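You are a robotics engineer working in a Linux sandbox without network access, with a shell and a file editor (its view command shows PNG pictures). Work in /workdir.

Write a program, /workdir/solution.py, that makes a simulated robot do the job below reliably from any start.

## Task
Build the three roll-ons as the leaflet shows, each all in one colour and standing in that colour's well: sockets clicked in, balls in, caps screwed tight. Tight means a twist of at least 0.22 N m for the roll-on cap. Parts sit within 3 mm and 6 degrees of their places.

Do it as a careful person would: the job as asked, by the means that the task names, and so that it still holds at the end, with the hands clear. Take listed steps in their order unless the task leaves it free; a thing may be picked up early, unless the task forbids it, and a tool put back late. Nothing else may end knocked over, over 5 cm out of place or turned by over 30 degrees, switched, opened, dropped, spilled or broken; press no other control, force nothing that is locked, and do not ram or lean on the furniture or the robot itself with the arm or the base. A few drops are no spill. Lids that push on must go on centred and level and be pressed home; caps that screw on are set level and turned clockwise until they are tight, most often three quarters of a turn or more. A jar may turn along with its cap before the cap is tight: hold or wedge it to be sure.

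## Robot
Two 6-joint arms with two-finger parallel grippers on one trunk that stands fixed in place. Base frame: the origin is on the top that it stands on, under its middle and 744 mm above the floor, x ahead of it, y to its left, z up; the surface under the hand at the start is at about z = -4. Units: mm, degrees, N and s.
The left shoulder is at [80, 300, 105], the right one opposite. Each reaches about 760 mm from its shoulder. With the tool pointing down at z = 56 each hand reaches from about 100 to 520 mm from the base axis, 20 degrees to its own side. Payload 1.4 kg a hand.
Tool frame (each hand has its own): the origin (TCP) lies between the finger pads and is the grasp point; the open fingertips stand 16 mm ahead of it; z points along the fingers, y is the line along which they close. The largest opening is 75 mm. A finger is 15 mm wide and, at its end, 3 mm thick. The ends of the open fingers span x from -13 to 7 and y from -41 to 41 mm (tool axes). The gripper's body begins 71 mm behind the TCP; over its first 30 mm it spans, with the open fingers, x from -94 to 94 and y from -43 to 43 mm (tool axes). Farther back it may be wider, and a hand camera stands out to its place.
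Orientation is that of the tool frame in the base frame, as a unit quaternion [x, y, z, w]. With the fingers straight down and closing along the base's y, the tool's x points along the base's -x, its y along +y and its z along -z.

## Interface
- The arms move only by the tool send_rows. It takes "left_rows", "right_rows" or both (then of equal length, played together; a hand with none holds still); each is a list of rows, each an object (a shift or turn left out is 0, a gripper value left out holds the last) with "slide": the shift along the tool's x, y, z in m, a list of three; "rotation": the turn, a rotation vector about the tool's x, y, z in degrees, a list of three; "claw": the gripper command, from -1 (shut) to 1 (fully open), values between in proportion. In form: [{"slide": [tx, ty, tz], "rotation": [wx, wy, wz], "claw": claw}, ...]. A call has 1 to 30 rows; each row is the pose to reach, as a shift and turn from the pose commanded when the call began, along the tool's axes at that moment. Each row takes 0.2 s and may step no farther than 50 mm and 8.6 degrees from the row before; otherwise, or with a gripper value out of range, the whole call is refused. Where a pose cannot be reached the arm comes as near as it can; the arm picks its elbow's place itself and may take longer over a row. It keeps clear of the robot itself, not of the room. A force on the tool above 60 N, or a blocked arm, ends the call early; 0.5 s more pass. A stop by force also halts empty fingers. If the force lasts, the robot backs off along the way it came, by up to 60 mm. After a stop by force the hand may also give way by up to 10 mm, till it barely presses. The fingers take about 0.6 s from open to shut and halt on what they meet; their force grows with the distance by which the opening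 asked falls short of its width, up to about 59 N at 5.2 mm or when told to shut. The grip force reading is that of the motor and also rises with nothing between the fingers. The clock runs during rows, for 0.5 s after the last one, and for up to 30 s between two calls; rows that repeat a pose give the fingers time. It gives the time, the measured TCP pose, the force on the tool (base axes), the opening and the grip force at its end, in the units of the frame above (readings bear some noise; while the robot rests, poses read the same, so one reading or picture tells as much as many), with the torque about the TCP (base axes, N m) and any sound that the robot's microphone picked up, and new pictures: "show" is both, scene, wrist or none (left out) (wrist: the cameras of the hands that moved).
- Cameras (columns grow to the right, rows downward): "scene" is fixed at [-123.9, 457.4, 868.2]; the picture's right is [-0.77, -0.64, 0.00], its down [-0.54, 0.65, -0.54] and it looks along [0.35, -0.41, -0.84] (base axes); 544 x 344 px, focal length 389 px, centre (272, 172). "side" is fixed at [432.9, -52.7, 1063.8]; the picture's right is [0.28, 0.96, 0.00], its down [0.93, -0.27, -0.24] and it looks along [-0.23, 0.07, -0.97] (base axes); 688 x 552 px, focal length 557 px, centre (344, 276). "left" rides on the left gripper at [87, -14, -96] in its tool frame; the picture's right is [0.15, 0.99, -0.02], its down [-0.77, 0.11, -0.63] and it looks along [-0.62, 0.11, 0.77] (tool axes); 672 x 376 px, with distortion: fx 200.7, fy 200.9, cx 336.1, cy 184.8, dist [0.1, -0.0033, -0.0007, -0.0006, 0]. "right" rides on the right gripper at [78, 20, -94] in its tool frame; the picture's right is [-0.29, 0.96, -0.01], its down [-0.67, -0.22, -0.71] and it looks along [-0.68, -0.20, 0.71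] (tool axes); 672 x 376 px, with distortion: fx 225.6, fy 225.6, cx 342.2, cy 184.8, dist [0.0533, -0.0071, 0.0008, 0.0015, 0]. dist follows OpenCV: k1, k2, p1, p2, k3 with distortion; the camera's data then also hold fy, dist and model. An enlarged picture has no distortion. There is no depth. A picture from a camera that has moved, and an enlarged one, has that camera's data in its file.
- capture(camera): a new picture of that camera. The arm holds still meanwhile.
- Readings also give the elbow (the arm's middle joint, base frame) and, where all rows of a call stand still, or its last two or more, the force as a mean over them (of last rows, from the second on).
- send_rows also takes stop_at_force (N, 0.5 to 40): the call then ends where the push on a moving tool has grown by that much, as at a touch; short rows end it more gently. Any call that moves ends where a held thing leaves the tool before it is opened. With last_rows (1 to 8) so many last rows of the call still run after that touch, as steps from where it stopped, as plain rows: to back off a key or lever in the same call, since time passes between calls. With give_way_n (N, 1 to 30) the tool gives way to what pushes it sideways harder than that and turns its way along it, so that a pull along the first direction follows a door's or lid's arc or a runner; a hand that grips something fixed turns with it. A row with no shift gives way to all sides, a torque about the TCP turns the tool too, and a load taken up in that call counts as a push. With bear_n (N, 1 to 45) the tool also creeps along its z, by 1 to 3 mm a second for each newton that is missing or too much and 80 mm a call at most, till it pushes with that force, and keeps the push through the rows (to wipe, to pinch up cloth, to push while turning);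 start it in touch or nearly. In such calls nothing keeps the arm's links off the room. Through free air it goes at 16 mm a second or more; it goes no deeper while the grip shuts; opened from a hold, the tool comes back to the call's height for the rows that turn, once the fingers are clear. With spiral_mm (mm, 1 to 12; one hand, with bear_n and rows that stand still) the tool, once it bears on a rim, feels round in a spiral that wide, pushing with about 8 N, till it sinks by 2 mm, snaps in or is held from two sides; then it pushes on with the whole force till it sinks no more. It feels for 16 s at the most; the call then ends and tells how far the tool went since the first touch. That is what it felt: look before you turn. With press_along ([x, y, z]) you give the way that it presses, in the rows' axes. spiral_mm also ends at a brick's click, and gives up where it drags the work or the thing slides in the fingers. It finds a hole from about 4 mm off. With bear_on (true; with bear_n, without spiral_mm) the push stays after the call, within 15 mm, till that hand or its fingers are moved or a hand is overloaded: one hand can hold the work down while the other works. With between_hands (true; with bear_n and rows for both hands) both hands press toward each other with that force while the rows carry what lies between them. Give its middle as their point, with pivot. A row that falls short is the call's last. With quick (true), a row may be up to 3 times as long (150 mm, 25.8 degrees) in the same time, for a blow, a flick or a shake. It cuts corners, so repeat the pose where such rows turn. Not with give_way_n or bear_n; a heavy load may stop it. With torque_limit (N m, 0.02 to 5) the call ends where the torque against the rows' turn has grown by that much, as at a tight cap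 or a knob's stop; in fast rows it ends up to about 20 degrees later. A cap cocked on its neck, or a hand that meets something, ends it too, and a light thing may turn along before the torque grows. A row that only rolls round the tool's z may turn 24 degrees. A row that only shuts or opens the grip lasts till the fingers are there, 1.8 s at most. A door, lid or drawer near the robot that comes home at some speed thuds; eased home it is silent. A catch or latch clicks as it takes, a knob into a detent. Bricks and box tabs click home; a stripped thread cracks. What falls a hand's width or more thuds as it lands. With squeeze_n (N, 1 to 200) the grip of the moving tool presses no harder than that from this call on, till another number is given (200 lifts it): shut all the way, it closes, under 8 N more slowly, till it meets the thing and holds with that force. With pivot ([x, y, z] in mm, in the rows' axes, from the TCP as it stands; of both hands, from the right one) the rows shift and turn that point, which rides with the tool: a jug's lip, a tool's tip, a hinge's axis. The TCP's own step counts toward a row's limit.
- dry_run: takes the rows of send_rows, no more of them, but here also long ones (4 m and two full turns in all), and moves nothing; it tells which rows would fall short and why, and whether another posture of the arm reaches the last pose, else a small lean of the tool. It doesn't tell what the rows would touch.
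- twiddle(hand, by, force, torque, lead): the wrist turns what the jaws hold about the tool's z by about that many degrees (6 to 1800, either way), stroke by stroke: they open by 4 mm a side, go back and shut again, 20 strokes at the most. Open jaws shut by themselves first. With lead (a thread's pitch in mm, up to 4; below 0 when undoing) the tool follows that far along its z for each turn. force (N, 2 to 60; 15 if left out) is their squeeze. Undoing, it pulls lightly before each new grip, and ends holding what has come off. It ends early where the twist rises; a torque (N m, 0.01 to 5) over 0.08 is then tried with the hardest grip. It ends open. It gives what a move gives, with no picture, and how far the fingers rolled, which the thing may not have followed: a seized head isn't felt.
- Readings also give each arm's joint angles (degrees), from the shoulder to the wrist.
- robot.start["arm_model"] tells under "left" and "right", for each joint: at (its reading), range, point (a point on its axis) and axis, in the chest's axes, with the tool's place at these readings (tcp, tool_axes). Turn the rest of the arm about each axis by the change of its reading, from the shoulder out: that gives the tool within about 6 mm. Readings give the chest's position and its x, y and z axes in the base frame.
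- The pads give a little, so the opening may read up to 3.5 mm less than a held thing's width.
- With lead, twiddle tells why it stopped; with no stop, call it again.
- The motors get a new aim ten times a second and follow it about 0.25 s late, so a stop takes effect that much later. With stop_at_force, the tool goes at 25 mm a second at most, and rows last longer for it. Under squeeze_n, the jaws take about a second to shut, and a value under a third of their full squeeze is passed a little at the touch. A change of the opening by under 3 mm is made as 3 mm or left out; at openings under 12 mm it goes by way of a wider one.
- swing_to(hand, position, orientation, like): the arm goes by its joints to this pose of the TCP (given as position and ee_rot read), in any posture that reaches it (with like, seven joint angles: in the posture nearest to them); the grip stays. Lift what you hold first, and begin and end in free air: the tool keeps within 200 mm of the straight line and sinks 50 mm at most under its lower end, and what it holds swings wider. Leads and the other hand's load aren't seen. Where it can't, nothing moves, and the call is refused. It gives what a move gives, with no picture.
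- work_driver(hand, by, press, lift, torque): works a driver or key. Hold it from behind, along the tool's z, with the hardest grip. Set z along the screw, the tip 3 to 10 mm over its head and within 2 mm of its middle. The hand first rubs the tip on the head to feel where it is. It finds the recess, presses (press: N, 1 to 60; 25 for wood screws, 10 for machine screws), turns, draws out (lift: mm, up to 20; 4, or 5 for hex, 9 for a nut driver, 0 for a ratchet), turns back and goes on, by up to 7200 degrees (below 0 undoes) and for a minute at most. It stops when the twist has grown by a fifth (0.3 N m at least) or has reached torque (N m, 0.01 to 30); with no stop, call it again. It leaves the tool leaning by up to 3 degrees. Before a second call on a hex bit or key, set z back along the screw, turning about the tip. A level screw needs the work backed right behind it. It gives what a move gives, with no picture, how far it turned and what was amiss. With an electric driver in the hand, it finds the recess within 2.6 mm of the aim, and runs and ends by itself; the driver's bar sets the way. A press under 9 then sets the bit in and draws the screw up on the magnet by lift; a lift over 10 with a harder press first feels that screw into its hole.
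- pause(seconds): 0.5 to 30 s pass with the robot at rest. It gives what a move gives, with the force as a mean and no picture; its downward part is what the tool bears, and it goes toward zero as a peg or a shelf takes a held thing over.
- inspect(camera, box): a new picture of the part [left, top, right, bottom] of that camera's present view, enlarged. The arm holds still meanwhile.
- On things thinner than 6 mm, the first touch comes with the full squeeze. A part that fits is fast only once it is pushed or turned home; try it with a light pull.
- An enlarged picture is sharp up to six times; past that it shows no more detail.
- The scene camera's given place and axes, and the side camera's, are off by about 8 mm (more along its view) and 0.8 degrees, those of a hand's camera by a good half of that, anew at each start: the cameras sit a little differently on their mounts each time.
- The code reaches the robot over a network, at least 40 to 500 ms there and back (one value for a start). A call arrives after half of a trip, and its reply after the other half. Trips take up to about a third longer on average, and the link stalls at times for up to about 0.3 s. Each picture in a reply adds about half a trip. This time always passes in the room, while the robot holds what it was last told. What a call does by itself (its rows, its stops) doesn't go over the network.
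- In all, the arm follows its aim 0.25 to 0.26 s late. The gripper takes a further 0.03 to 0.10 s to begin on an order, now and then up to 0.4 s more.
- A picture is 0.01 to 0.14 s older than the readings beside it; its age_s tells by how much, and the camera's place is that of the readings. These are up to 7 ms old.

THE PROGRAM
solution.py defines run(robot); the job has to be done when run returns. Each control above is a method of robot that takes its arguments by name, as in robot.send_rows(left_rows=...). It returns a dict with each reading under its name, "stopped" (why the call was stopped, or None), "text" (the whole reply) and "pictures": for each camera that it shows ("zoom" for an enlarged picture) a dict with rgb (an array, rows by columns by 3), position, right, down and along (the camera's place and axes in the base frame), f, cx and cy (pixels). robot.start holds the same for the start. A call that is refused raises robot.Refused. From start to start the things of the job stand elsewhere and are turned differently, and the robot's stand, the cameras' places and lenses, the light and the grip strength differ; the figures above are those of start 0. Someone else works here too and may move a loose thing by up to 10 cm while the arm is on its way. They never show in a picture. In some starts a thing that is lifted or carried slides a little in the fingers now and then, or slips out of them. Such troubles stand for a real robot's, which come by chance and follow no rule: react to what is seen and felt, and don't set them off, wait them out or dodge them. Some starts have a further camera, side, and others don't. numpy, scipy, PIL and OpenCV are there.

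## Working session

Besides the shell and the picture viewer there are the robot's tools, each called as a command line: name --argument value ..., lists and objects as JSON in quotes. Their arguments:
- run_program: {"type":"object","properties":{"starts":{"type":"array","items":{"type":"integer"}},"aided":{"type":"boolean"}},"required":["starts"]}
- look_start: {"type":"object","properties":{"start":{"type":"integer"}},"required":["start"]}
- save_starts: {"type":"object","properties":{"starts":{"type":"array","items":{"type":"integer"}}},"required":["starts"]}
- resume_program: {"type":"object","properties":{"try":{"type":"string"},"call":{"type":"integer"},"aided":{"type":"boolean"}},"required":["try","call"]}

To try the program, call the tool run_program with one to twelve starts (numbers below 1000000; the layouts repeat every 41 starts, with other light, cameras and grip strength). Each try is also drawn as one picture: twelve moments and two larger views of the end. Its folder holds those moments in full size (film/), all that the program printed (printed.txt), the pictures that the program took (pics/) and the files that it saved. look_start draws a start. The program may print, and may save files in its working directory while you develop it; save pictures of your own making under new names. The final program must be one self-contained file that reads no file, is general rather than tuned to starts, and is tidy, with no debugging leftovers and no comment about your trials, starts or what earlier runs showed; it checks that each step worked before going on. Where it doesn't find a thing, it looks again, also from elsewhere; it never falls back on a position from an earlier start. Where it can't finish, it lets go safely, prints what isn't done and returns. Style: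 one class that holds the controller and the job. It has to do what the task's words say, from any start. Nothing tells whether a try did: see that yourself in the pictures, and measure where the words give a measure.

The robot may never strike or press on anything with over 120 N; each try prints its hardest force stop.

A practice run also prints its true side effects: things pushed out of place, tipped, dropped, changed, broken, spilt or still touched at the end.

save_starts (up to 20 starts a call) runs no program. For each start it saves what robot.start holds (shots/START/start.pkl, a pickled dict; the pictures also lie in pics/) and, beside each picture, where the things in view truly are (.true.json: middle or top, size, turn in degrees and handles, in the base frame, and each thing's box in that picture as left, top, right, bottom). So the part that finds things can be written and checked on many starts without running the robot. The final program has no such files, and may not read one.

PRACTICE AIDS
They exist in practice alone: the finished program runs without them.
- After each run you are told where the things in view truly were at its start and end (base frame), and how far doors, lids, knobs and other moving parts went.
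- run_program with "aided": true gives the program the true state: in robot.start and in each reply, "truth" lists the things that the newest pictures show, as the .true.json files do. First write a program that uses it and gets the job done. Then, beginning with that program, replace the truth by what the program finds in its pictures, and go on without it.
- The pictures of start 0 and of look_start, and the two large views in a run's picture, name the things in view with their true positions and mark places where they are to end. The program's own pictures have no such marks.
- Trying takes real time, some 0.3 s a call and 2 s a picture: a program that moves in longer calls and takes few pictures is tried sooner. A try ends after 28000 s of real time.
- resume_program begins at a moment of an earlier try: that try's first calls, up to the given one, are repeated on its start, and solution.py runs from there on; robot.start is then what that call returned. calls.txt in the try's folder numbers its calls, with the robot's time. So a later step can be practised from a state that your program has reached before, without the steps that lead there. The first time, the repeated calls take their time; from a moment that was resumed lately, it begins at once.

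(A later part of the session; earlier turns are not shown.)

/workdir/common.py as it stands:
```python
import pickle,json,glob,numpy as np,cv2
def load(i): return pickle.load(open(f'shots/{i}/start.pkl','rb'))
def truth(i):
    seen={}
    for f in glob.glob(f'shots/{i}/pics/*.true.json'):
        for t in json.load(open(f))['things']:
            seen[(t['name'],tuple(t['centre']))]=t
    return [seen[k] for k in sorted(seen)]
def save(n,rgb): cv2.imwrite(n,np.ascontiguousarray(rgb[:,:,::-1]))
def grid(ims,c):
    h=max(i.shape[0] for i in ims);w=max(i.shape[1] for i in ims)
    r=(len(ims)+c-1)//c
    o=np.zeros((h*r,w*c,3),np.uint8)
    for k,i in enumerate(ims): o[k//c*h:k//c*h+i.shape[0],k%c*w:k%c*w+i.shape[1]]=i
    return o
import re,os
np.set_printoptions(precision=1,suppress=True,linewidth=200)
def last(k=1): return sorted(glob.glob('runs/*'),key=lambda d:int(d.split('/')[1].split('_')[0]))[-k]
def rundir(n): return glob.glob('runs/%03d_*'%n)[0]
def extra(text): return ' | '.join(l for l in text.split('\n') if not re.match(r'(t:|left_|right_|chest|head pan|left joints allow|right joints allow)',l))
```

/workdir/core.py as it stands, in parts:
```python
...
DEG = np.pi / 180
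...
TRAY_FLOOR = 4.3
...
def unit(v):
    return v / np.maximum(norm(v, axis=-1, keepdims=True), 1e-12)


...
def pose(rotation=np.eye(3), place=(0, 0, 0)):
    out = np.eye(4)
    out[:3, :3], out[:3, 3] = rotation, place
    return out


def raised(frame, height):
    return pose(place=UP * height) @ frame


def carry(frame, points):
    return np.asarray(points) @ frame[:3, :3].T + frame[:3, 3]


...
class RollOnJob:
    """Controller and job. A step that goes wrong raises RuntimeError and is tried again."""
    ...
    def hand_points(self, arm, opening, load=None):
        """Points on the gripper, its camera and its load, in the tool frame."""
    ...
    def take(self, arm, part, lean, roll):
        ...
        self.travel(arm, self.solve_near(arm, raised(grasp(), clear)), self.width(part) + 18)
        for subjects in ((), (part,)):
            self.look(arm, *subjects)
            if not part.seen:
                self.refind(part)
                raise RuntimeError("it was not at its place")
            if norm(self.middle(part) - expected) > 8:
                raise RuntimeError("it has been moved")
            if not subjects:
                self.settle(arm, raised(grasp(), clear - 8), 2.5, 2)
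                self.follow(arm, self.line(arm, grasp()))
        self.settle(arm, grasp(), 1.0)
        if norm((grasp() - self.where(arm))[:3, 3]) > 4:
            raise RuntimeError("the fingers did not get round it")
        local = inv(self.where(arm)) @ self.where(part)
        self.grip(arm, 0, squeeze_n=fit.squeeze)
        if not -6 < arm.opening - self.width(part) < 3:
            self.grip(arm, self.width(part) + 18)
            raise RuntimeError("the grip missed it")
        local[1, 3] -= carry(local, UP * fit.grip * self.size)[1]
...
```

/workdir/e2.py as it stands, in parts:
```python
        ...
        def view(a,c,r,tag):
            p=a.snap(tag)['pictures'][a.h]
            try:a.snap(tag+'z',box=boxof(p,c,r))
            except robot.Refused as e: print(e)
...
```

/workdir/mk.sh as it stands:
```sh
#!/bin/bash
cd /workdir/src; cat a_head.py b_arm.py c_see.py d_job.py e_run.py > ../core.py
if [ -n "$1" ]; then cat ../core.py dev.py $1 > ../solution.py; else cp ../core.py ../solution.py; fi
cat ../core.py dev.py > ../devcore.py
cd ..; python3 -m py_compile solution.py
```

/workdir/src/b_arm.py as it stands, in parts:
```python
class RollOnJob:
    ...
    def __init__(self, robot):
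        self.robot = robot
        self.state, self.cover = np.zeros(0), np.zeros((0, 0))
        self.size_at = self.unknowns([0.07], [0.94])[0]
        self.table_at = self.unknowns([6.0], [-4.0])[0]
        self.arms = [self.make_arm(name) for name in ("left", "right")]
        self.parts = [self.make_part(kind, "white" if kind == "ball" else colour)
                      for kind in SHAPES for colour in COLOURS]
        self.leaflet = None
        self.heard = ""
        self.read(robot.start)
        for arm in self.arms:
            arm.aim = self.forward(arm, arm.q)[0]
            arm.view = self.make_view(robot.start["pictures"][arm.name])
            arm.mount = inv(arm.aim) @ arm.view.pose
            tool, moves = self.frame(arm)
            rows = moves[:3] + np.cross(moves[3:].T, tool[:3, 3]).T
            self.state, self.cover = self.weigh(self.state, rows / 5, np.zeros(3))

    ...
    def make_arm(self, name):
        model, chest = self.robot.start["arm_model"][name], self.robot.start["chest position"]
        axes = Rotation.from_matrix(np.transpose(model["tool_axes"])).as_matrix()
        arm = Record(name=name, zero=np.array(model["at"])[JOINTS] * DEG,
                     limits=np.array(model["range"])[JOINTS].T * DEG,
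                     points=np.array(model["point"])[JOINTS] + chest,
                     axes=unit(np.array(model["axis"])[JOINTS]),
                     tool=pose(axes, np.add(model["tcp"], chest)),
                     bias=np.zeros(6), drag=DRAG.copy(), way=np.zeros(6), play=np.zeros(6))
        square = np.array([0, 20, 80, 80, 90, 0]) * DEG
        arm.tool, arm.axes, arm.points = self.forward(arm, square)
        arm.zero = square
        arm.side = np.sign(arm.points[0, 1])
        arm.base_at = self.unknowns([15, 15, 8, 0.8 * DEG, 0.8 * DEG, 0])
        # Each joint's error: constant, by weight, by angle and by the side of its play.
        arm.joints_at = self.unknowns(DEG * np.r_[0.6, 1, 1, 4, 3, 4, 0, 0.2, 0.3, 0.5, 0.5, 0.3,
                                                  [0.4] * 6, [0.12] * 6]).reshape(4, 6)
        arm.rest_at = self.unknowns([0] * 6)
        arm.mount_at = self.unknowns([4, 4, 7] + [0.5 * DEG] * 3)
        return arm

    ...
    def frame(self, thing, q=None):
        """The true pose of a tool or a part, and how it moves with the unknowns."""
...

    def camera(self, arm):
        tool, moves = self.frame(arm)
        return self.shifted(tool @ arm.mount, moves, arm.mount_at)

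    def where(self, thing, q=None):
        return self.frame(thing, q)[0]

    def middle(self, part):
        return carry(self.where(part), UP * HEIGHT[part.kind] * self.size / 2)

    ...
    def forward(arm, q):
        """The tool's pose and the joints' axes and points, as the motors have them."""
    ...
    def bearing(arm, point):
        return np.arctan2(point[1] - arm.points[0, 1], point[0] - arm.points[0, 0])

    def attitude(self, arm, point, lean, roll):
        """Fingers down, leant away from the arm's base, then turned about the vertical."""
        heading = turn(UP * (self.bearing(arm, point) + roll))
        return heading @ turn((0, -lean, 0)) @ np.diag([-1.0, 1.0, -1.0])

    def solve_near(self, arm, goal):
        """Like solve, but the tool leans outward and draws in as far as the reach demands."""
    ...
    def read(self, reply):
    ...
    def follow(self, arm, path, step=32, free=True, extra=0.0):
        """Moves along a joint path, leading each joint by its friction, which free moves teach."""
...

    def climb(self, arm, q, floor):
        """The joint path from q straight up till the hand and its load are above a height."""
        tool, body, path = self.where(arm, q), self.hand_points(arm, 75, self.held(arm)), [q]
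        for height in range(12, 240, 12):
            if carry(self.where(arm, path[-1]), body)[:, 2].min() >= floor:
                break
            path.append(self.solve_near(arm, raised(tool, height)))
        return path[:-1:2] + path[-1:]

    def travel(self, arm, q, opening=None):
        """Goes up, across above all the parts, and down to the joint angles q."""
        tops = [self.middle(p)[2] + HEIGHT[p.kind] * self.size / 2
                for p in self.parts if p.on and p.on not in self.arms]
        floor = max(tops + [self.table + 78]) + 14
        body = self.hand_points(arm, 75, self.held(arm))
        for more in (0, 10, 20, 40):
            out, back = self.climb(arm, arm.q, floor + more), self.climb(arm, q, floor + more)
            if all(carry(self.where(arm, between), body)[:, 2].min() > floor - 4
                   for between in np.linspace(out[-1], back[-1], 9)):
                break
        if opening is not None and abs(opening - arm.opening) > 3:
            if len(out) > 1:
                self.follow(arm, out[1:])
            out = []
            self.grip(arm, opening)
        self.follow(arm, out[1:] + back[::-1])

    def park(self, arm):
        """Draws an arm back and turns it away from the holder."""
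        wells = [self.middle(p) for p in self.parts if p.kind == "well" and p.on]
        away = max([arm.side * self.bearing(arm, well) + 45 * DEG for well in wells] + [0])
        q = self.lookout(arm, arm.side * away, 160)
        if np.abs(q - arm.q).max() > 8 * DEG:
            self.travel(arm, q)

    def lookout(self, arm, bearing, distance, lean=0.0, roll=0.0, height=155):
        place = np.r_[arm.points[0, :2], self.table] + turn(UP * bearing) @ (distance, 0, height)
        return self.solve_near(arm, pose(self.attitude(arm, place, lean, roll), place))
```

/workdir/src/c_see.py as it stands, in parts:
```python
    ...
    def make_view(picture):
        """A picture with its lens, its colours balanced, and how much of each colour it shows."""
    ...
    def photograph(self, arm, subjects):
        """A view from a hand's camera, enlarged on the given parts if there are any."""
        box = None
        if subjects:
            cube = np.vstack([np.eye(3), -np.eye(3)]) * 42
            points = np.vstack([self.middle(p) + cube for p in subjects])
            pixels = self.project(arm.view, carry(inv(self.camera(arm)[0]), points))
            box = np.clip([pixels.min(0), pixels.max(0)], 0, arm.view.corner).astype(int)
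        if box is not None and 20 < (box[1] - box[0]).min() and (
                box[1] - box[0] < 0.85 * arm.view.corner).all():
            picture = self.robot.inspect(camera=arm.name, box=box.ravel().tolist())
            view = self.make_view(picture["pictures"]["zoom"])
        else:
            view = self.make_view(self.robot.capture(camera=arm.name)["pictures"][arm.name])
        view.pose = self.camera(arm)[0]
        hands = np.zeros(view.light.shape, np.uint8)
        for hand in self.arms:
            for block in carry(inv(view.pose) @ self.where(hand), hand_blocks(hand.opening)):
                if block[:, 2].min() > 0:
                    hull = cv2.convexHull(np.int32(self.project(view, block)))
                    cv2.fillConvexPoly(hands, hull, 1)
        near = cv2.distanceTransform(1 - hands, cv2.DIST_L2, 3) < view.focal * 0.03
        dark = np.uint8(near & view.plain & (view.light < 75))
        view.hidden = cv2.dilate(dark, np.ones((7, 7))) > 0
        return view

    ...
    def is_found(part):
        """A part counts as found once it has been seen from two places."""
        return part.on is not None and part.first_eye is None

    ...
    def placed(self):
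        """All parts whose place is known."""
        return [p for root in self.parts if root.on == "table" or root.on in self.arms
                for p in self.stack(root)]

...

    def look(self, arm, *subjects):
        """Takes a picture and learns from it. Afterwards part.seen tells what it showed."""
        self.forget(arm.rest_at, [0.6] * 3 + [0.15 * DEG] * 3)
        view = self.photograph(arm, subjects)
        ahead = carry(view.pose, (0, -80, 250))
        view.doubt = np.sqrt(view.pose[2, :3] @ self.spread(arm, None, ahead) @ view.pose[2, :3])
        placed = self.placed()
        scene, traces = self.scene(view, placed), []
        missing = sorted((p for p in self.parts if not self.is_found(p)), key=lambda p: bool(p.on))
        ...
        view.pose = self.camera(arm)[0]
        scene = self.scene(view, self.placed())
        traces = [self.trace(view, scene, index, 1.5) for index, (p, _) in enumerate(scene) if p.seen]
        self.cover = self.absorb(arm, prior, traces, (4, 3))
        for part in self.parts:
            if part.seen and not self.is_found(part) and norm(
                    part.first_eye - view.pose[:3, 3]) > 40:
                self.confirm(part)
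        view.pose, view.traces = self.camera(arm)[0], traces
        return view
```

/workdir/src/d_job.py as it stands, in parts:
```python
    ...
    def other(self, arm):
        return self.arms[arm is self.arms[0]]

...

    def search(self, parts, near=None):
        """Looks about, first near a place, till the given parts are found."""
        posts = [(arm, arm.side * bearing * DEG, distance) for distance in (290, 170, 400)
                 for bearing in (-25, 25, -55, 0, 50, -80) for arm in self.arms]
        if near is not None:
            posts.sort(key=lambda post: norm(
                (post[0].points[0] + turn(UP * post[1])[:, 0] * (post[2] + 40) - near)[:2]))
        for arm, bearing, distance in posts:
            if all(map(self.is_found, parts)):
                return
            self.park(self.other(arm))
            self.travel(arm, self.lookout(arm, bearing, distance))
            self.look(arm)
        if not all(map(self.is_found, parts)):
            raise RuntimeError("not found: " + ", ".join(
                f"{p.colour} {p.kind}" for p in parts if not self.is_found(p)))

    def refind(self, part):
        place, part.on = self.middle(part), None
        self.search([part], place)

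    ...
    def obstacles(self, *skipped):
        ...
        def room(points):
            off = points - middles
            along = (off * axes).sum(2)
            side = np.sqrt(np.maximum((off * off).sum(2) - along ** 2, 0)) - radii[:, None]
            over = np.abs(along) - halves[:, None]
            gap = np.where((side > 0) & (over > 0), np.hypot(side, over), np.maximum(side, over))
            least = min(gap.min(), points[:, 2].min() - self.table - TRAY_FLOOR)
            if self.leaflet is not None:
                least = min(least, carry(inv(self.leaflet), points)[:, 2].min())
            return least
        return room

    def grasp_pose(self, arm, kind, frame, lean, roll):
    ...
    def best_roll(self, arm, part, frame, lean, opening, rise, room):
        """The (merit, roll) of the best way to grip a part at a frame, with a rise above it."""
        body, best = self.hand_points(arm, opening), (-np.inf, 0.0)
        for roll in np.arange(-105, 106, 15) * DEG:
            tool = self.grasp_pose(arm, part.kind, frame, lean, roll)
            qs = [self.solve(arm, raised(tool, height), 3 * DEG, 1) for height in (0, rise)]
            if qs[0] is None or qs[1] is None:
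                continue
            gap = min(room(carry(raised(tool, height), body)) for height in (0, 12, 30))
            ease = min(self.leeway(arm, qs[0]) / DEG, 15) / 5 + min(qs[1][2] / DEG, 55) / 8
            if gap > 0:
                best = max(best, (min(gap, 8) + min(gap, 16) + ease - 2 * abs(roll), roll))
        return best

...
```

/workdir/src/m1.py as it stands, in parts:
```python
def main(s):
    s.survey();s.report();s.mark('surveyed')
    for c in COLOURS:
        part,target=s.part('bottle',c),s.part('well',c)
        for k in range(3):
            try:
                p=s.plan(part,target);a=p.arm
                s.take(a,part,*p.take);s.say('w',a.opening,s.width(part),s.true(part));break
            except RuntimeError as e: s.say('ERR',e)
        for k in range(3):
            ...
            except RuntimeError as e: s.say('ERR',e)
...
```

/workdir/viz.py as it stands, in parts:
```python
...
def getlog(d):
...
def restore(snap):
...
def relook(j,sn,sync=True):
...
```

View /workdir/tmp/a.png

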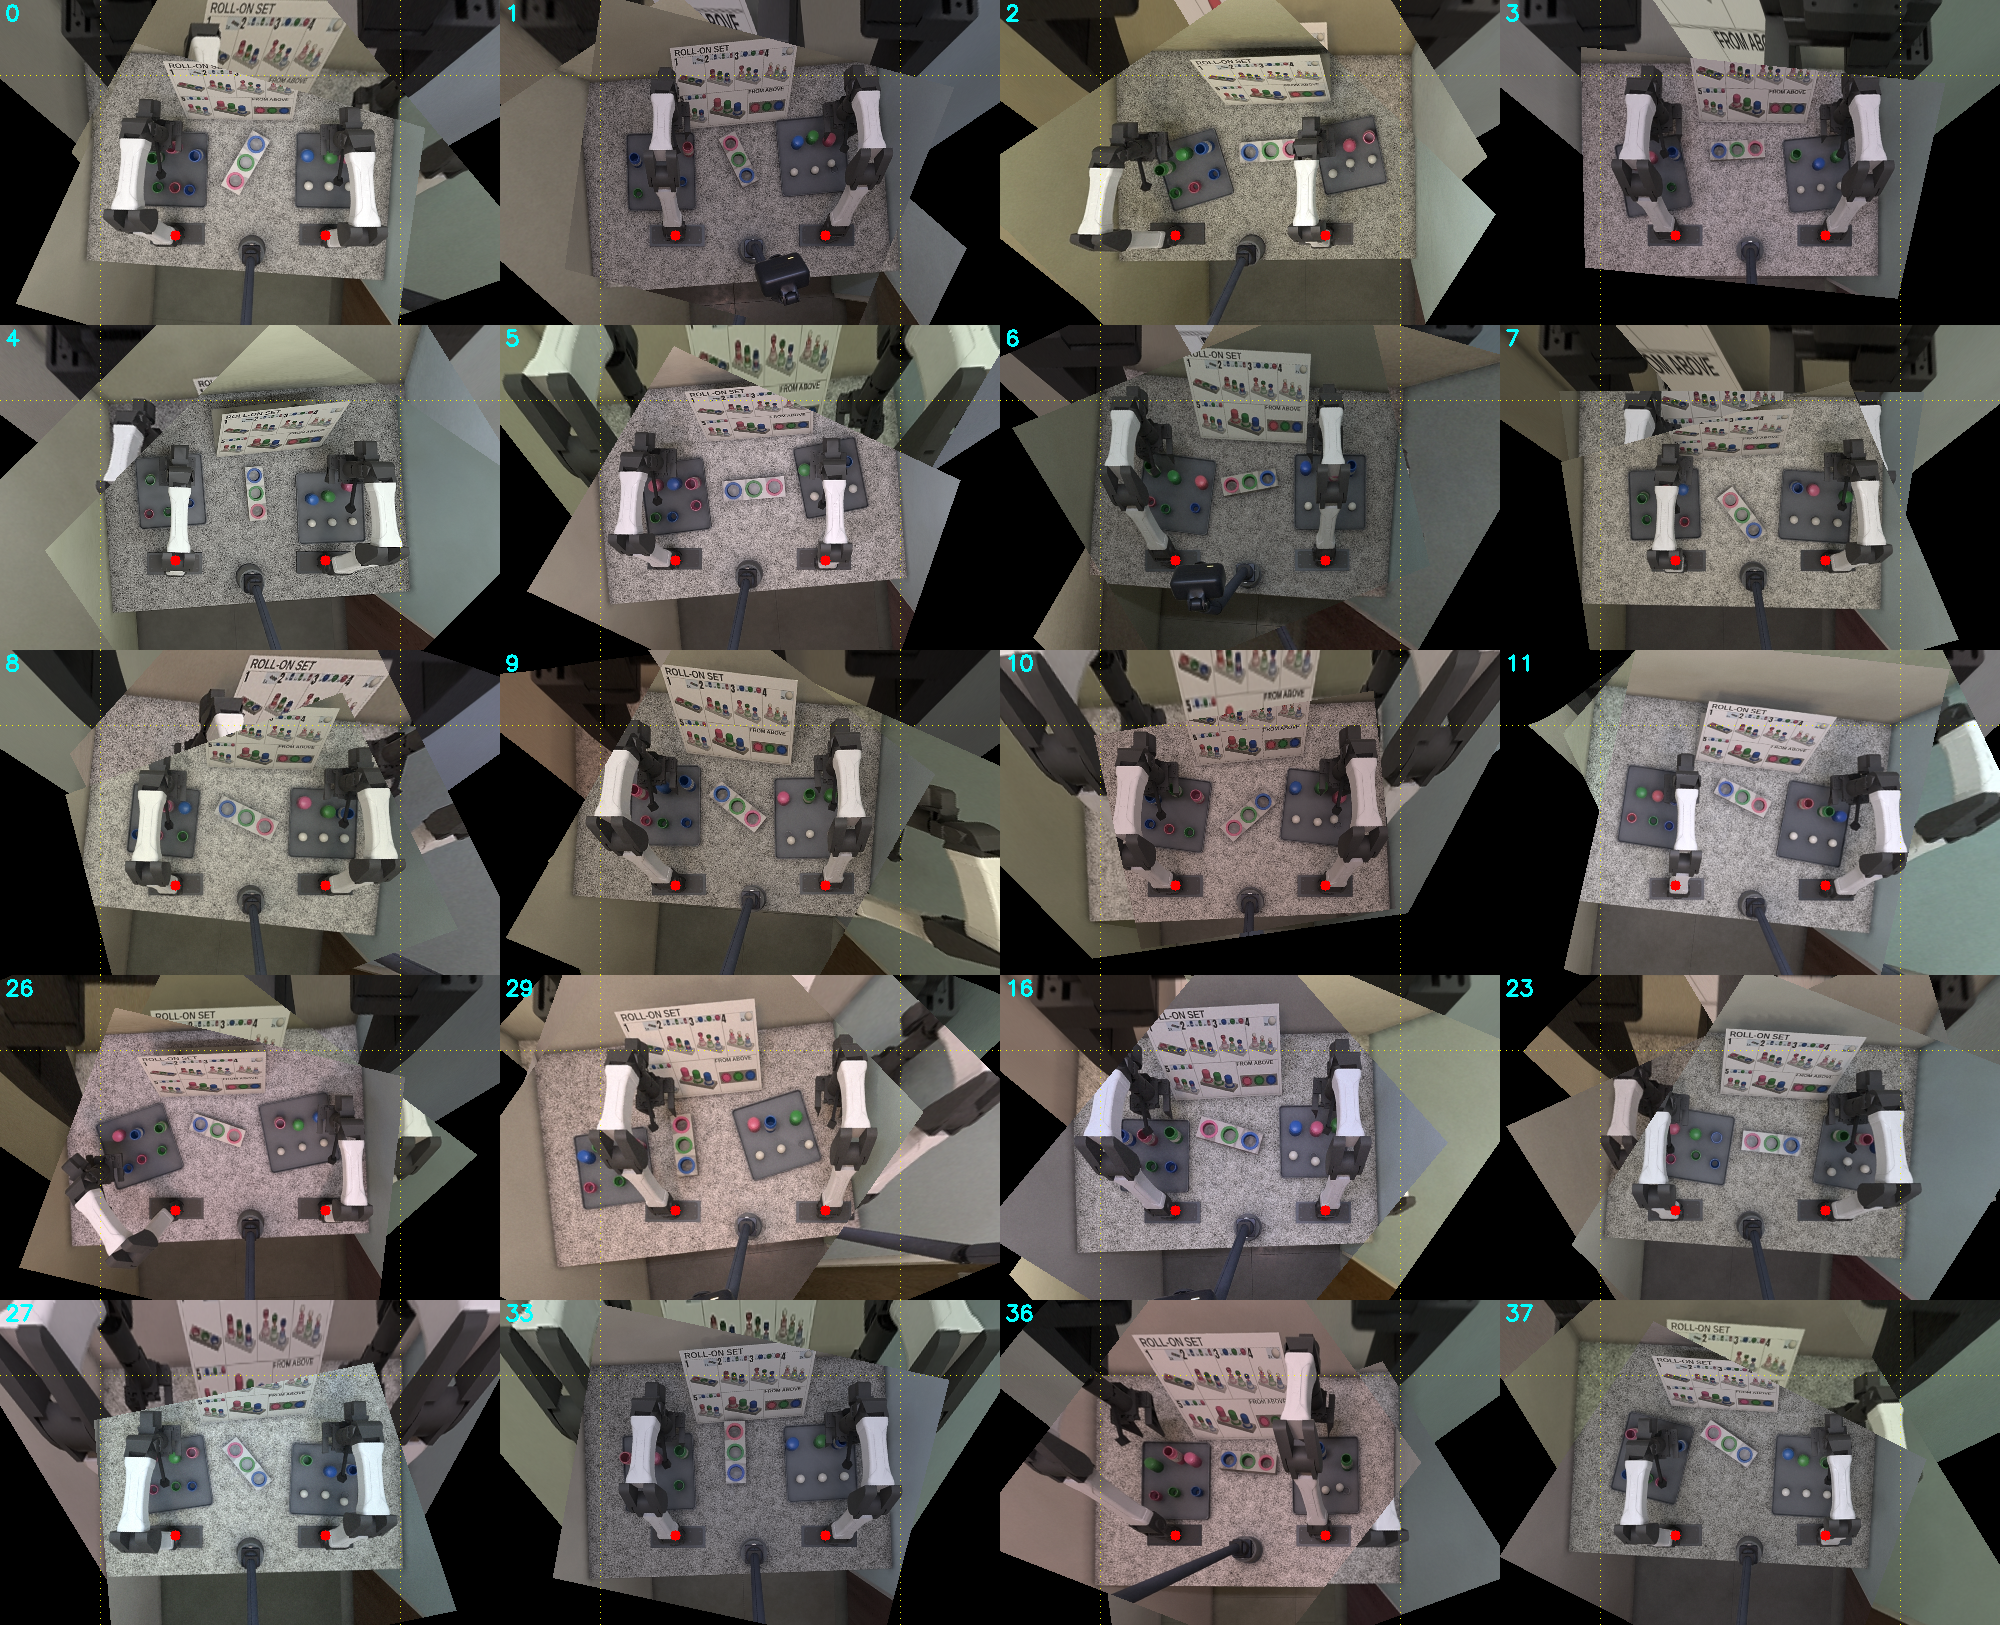

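```bash
cd /workdir && cat > t4.py <<'E'
from viz import *; import sys
ims=[]
for i in map(int,sys.argv[1:]):
    st=load(i)
    for c in ('left','right'):
        p=st['pictures'][c];v=RollOnJob.make_view(p)
        L=np.log(v.image.mean(2)+25)
        e=np.abs(L-cv2.medianBlur(np.uint8(np.clip(v.image.mean(2),0,255)),9).astype(np.float32).__add__(25).__array__().__class__.__call__ if 0 else L-np.log(cv2.medianBlur(np.uint8(np.clip(v.image.mean(2),0,255)),9)+25.))
        e=cv2.blur(e,(9,9))
        m=cv2.erode(np.uint8(e>0.025),np.ones((13,13)))
        print(i,c,np.percentile(e,[10,30,50,70,80,90])*100,st[c+'_position'])
        im=p['rgb'].copy();im[m>0,0]=255;ims.append(cv2.resize(im,None,fx=.7,fy=.7))
save('tmp/a.png',grid(ims,4))
E
python3 t4.py 1 4 6 9 26 29 33 27
```

```text
1 left [0.9 1.3 2.1 3.4 4.2 5.2] [397.7, 294.4, 114.9]
1 right [0.5 0.6 1.3 4.3 5.6 7.2] [398.1, -295.0, 119.9]
4 left [0.6 0.9 2.1 4.  4.9 6. ] [396.9, 295.1, 115.1]
4 right [0.4 0.6 1.5 4.3 5.3 6.5] [398.9, -294.3, 119.9]
6 left [0.5 0.7 1.6 5.  6.1 7.5] [397.5, 294.0, 114.7]
6 right [0.6 0.8 1.7 4.5 5.9 7.4] [397.8, -294.5, 120.2]
9 left [0.7 1.  2.1 4.3 5.2 6.4] [398.5, 294.7, 115.6]
9 right [0.5 0.7 1.5 3.9 5.  6.3] [397.1, -294.9, 120.7]
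26 left [1.  1.3 2.2 4.  5.1 6.5] [231.1, 503.2, 114.8]
26 right [0.6 0.7 1.  3.  4.8 6.4] [397.5, -294.1, 120.6]
29 left [0.6 1.5 3.8 5.4 6.2 7.5] [397.4, 294.2, 111.9]
29 right [0.6 0.7 0.9 2.9 4.2 5.6] [399.6, -294.4, 123.1]
33 left [0.7 1.1 1.9 4.2 5.3 6.6] [398.9, 294.0, 114.5]
33 right [0.4 0.5 1.1 3.1 3.9 5. ] [397.3, -294.4, 120.0]
27 left [0.4 0.6 1.4 4.  4.9 6.1] [396.7, 295.4, 122.7]
27 right [0.6 1.  3.4 5.8 6.8 8.2] [397.8, -294.0, 119.8]
```

View /workdir/tmp/a.png

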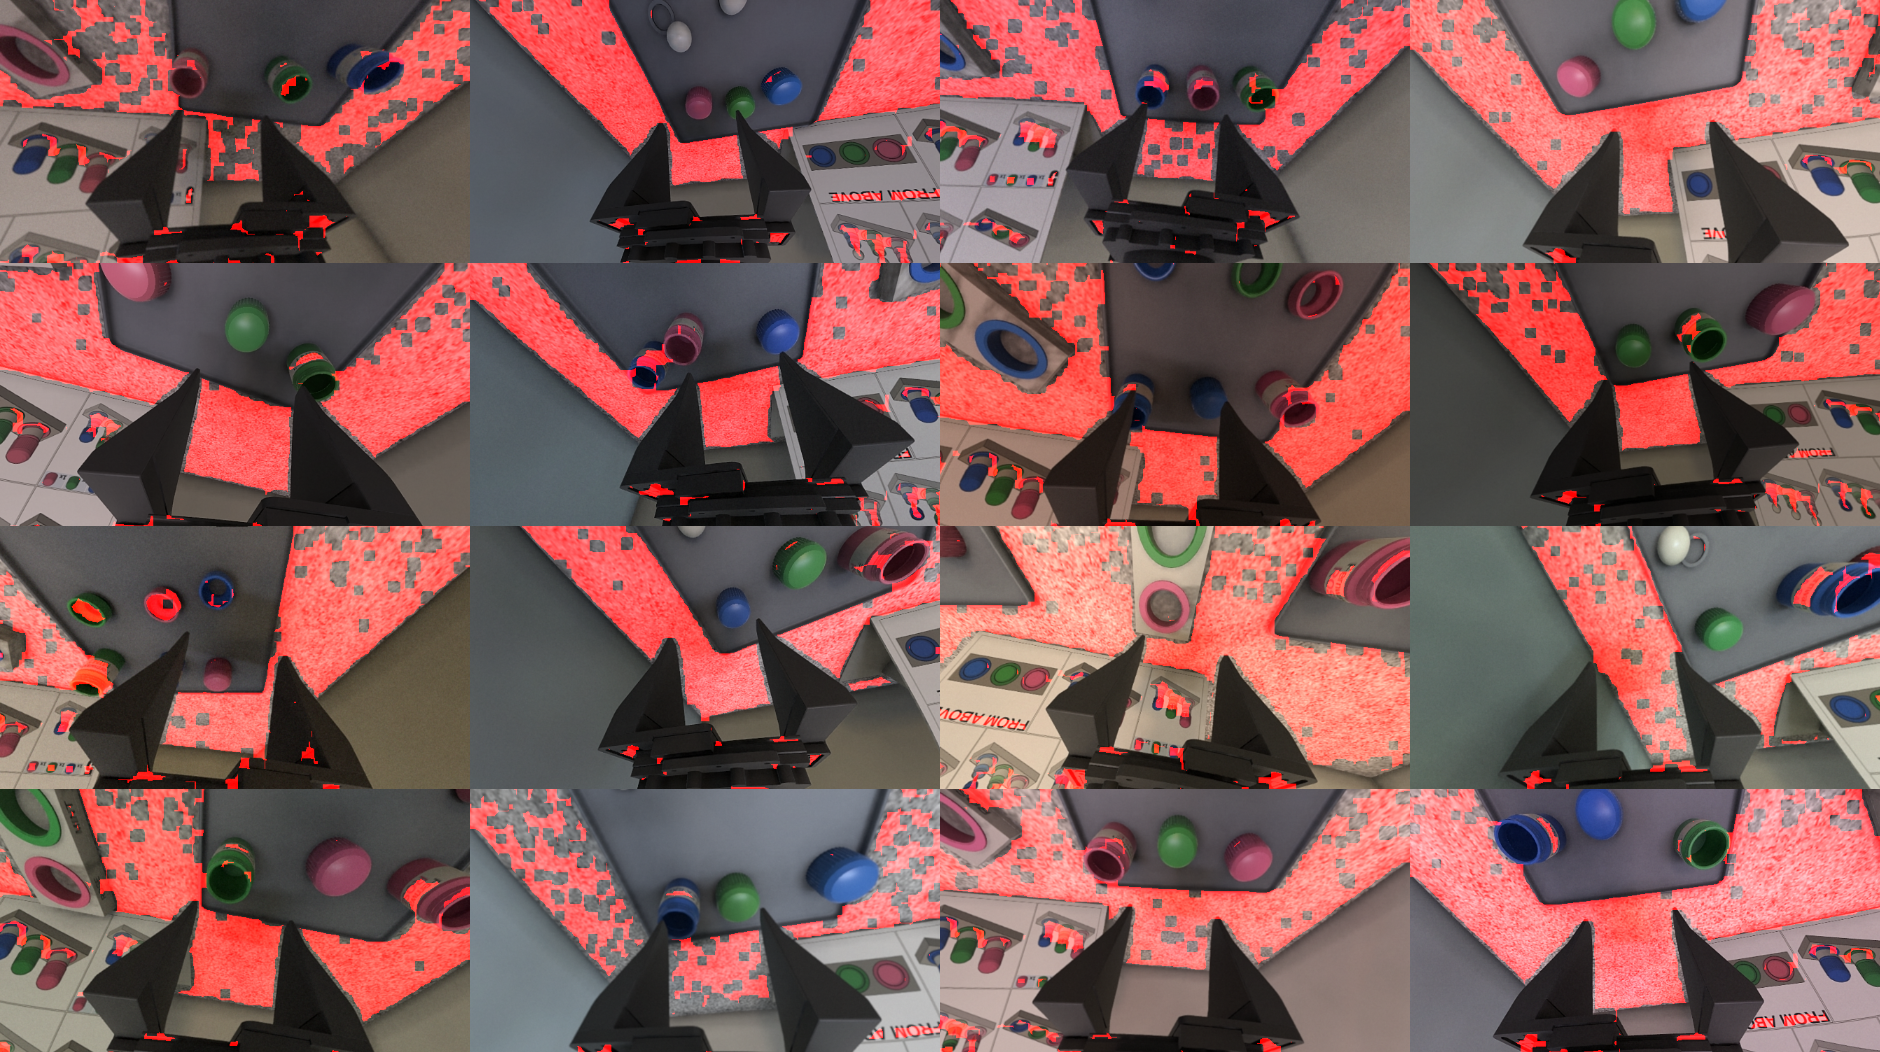

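```bash
cd /workdir && python3 - <<'E'
p='src/c_see.py';s=open(p).read()
if 'def find_wall' not in s:
    s=s.replace('''    def look(self, arm, *subjects):''','''    def find_wall(self, arm, view):
        """Sets the wall beside an arm as far out as the speckled table top has been seen."""
        grey = np.uint8(np.clip(view.image.mean(2), 0, 255))
        rough = cv2.blur(np.abs(np.log((grey + 25.0) / (cv2.medianBlur(grey, 9) + 25.0))), (9, 9))
        mask = cv2.erode(np.uint8((rough > 0.025) & view.plain & ~view.hands), np.ones((13, 13)))
        for border in cv2.findContours(mask, cv2.RETR_EXTERNAL, cv2.CHAIN_APPROX_NONE)[0]:
            if cv2.contourArea(border) > 600:
                arm.speckles.append((arm.q, self.rays(view, border[::6])))
        seen = [[(x, arm.side * 360, 0) for x in (60, 480)]]
        for q, rays in arm.speckles:
            camera = self.camera(arm, q)[0]
            rays = rays @ camera[:3, :3].T
            far = (self.table - camera[2, 3]) / np.minimum(rays[:, 2], -1e-3)
            points = camera[:3, 3] + rays * far[:, None]
            seen.append(points[(far < 650) & (points[:, 0] < 620)])
        normals = unit(np.array([(slope, arm.side, 0) for slope in np.linspace(-0.17, 0.17, 35)]))
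        limits = (np.vstack(seen) @ normals.T).max(0)
        best = np.argmin((limits - 370 * normals[:, 0]) / np.abs(normals[:, 1]))
        arm.wall = np.r_[normals[best], limits[best]]

    def look(self, arm, *subjects):''')
    s=s.replace('''        near = cv2.distanceTransform(1 - hands, cv2.DIST_L2, 3) < view.focal * 0.03
        dark = np.uint8(near & view.plain & (view.light < 75))
''','''        view.hands = cv2.distanceTransform(1 - hands, cv2.DIST_L2, 3) < view.focal * 0.03
        dark = np.uint8(view.hands & view.plain & (view.light < 75))
''')
    s=s.replace('''        view.pose, view.traces = self.camera(arm)[0], traces
''','''        if not subjects:
            self.find_wall(arm, view)
        view.pose, view.traces = self.camera(arm)[0], traces
''')
    open(p,'w').write(s)
    p='src/b_arm.py';s=open(p).read()
    s=s.replace('''    def camera(self, arm):
        tool, moves = self.frame(arm)''','''    def camera(self, arm, q=None):
        tool, moves = self.frame(arm, q)''')
    s=s.replace('''        arm.side = np.sign(arm.points[0, 1])
''','''        arm.side = np.sign(arm.points[0, 1])
        arm.speckles, arm.wall = [], np.array([0, arm.side, 0, np.inf])
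''')
    open(p,'w').write(s)
E
./mk.sh m1.py; python3 - <<'E'
from viz import *
sn,mv=getlog('011_5');sn=[s for s in sn if s['k']=='look']
j=restore(sn[0])
for a in j.arms: a.speckles=[]
for s in sn:
    relook(j,s);a=[a for a in j.arms if a.name==s['arm']][0];print(s['n'],a.name[0],'%.3f %.0f'%(a.wall[0],(a.wall[3]-300*a.wall[0])/abs(a.wall[1])),end=' | ')
a=j.arms[0];q=np.array([-44.7,10.8,82.5,87.4,91.9,-1.9])*DEG
T=j.where(a,q);P=carry(T,j.hand_points(a,75));print('\nhand gap',(a.wall[3]-P@a.wall[:3]).min())
t,ax,pts=j.forward(a,q);pts=carry(T@inv(t),pts);print('joint gaps',a.wall[3]-pts@a.wall[:3]);print(carry(inv(T),pts));print('n in tool',T[:3,:3].T@a.wall[:3]*10)
print(open('runs/011_start5/calls.txt').read()[-700:])
E
```

```text
6 l -0.040 586 | 8 l -0.060 591 | 10 l -0.050 593 | 12 l -0.050 595 | 14 l -0.040 595 | 16 l -0.080 593 | 18 l -0.090 597 | 21 r 0.168 605 | 23 r 0.119 599 | 25 r 0.129 598 | 27 r 0.129 599 | 29 r 0.139 600 | 31 r 0.129 601 | 33 r 0.139 608 | 36 l -0.090 594 | 39 r 0.129 607 | 42 l -0.080 594 | 45 r 0.129 602 | 48 l -0.090 594 | 51 r 0.129 604 | 54 l -0.090 594 | 57 r 0.119 604 | 60 l -0.080 596 | 
hand gap -4.678468136612878
joint gaps [295.3 280.  233.7  68.6  47.3  74.4]
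[[ 268.8  -19.5  109.5]
 [ 249.4  -17.5   68.3]
 [ 203.4   -7.4 -191.5]
 [ -43.9    2.4 -240.3]
 [ -83.4    1.2 -166.2]
 [ -44.    -0.1 -131. ]]
n in tool [-6.3  7.8 -0.4]
0 s send_rows
29 53.3 s capture
30 56.0 s send_rows
31 56.4 s capture
32 60.2 s send_rows
33 60.6 s capture
34 64.1 s send_rows
35 66.5 s send_rows
36 66.9 s capture
37 69.8 s send_rows
38 72.1 s send_rows
39 72.4 s capture
40 75.2 s send_rows
41 77.3 s send_rows
42 77.7 s capture
43 80.3 s send_rows
44 82.6 s send_rows
45 82.9 s capture
46 85.4 s send_rows
47 88.5 s send_rows
48 88.9 s capture
49 92.3 s send_rows
50 95.7 s send_rows
51 96.0 s capture
52 99.8 s send_rows
53 101.8 s send_rows
54 102.3 s capture
55 104.8 s send_rows
56 106.8 s send_rows
57 107.2 s capture
58 109.7 s send_rows
59 112.5 s send_rows
60 112.8 s capture
61 115.8 s send_rows
62 118.2 s send_rows
63 119.2 s swing_to
```

```bash
cd /workdir && python3 - <<'E'
p='src/b_arm.py';s=open(p).read()
s=s.replace('''        self.follow(arm, out[1:] + back[::-1])
''','''        self.follow(arm, out[1:] + across + back[::-1])
''')
s=s.replace('''            if all(carry(self.where(arm, between), body)[:, 2].min() > floor - 4
                   for between in np.linspace(out[-1], back[-1], 9)):
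                break
''','''            count = int(np.abs(back[-1] - out[-1]).max() / (7.5 * DEG)) + 2
            across = [self.shun_wall(arm, mid) for mid in np.linspace(out[-1], back[-1], count)[1:-1]]
            if all(carry(self.where(arm, mid), body)[:, 2].min() > floor - 4 for mid in across):
                break
''')
s=s.replace('''    def climb(self, arm, q, floor):''','''    def gap_to(self, plane, arm, q):
        """The room between a plane (normal and offset) and an arm's hand, wrist and elbow."""
        tool, (read, _, points) = self.where(arm, q), self.forward(arm, q)
        hand = carry(tool, self.hand_points(arm, 70)) @ plane[:3]
        joints = carry(tool @ inv(read), points[2:]) @ plane[:3] + 55
        return plane[3] - max(hand.max(), joints.max())

    def shun_wall(self, arm, q):
        """The joint angles q, swung inward as far as the wall demands."""
        for _ in range(40):
            if self.gap_to(arm.wall, arm, q) < 20:
                q = q - np.eye(6)[0] * arm.side * arm.axes[0, 2] * 2 * DEG
        return q

    def climb(self, arm, q, floor):'''.replace('''            if self.gap_to(arm.wall, arm, q) < 20:
                q = q''','''            if self.gap_to(arm.wall, arm, q) > 20:
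                break
            q = q'''))
s=s.replace('''        return self.solve_near(arm, pose(self.attitude(arm, place, lean, roll), place))
''','''        goal = pose(self.attitude(arm, place, lean, roll), place)
        return self.shun_wall(arm, self.solve_near(arm, goal))
''')
s=s.replace("        self.leaflet = None\n","")
open(p,'w').write(s)
p='src/d_job.py';s=open(p).read()
a=s.index('    def search(self');b=s.index('    def refind(')
s=s[:a]+'''    def visit(self, point, beyond):
        """Looks at a point with the nearer arm's hand held some way beyond it."""
        arm = min(self.arms, key=lambda arm: norm(point - arm.points[0]))
        distance = np.clip(norm((point - arm.points[0])[:2]) + beyond, 150, 410)
        self.park(self.other(arm))
        self.travel(arm, self.lookout(arm, self.bearing(arm, point), distance))
        self.look(arm)

    def search(self, parts, near=None):
        """Looks about, first near a place, till the given parts are found."""
        posts = [np.array([x, y, self.table]) for y in (450, 250, 60, -100, -280, -450)
                 for x in (200, 320, 440)]
        if near is not None:
            posts = [near] + sorted(posts, key=lambda post: norm(post - near))
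        for post in [None] + posts:
            if post is not None:
                self.visit(post, -30)
            for part in parts:
                for beyond in (20, -40, 60):
                    if part.on and not self.is_found(part):
                        self.visit(self.middle(part), beyond)
            if all(map(self.is_found, parts)):
                return
        raise RuntimeError("not found: " + ", ".join(
            f"{p.colour} {p.kind}" for p in parts if not self.is_found(p)))

'''+s[b:]
s=s.replace('''            least = min(gap.min(), points[:, 2].min() - self.table - TRAY_FLOOR)
            if self.leaflet is not None:
                least = min(least, carry(inv(self.leaflet), points)[:, 2].min())
            return least
        return room
''','''            return min(gap.min(), points[:, 2].min() - self.table - TRAY_FLOOR)
        return room

    def headroom(self, arm, q):
        """The room between an arm and the wall or the leaflet, which leans back behind the parts."""
        middles = np.array([self.middle(p) for p in self.placed() if p.on == "table"])
        foot = middles[np.abs(middles[:, 1] - middles[:, 1].mean()) < 220, 0].max() + 60
        normal = np.array([np.cos(25 * DEG), 0, -np.sin(25 * DEG)])
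        leaflet = np.r_[normal, normal @ (max(foot, self.where(arm, q)[0, 3] + 70), 0, self.table)]
        return min(self.gap_to(arm.wall, arm, q) - 5, self.gap_to(leaflet, arm, q))
''')
s=s.replace('''            gap = min(room(carry(raised(tool, height), body)) for height in (0, 12, 30))
''','''            gap = min(self.headroom(arm, qs[0]),
                      *(room(carry(raised(tool, height), body)) for height in (0, 12, 30)))
''')
open(p,'w').write(s)
E
./mk.sh m1.py
```

```text
(no output)
```

run_program --starts '[5]' --aided true

```text
start 5: the program ran to its end; ended at 283 s after 154 calls; force stops 0; side effects: none; picture: runs/012_start5/film.png
truly, at the start (base frame, mm): marble holder middle [341.0, -21.0, 13.0], turned 95.0 degrees; roll-on bottle middle [363.0, 214.0, 38.0], turned -3.0 degrees; roller ball middle [312.0, -259.0, 20.0], turned 29.0 degrees; roll-on bottle middle [449.0, -322.0, 38.0], turned -147.0 degrees; roller ball middle [327.0, -335.0, 20.0], turned -22.0 degrees; roll-on bottle middle [449.0, -381.0, 38.0], turned -178.0 degrees; roller ball middle [342.0, -411.0, 20.0], turned -71.0 degrees; ball socket middle [276.0, 207.0, 15.0], turned -83.0 degrees; roll-on cap middle [353.0, 364.0, 27.0], turned 103.0 degrees; ball socket middle [227.0, 366.0, 15.0], turned 126.0 degrees; roll-on cap middle [416.0, -220.0, 27.0], turned 14.0 degrees; ball socket middle [230.0, 300.0, 15.0], turned -88.0 degrees; roll-on cap middle [360.0, 291.0, 27.0], turned -96.0 degrees; parts tray middle [384.0, -324.0, 6.0], turned -79.0 degrees; parts tray middle [307.0, 293.0, 6.0], turned -83.0 degrees; roll-on set leaflet middle [641.0, -36.0, 131.0], turned -85.0 degrees
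truly, at the end (base frame, mm): marble holder middle [342.0, -22.0, 13.0], turned 95.0 degrees; roll-on bottle middle [349.0, -103.0, 42.0], turned -13.0 degrees; roller ball middle [312.0, -259.0, 20.0], turned 29.0 degrees; roll-on bottle middle [341.0, -22.0, 42.0], turned 180.0 degrees; roller ball middle [327.0, -335.0, 20.0], turned -22.0 degrees; roll-on bottle middle [334.0, 58.0, 42.0], turned -106.0 degrees; roller ball middle [342.0, -411.0, 20.0], turned -71.0 degrees; ball socket middle [276.0, 207.0, 15.0], turned -83.0 degrees; roll-on cap middle [353.0, 364.0, 27.0], turned 103.0 degrees; ball socket middle [227.0, 366.0, 15.0], turned 126.0 degrees; roll-on cap middle [416.0, -220.0, 27.0], turned 14.0 degrees; ball socket middle [230.0, 300.0, 15.0], turned -88.0 degrees; roll-on cap middle [360.0, 291.0, 27.0], turned -96.0 degrees; parts tray middle [307.0, 293.0, 6.0], turned -83.0 degrees; parts tray middle [384.0, -324.0, 6.0], turned -79.0 degrees
solution.py:1222: RuntimeWarning: invalid value encountered in sqrt
  sd=np.sqrt(np.diag(s.cover));s.say(a.name,'base',s.state[a.base_at[:3]],s.state[a.base_at[3:5]]/DEG,'off',s.state[a.joints_at[0]]/DEG,'play*10',s.state[a.joints_at[3]]/DEG*10,'mount',s.state[a.mount_at[:3]],'+-',sd[a.mount_at[:3]],'drag*10',a.drag/DEG*10)
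```

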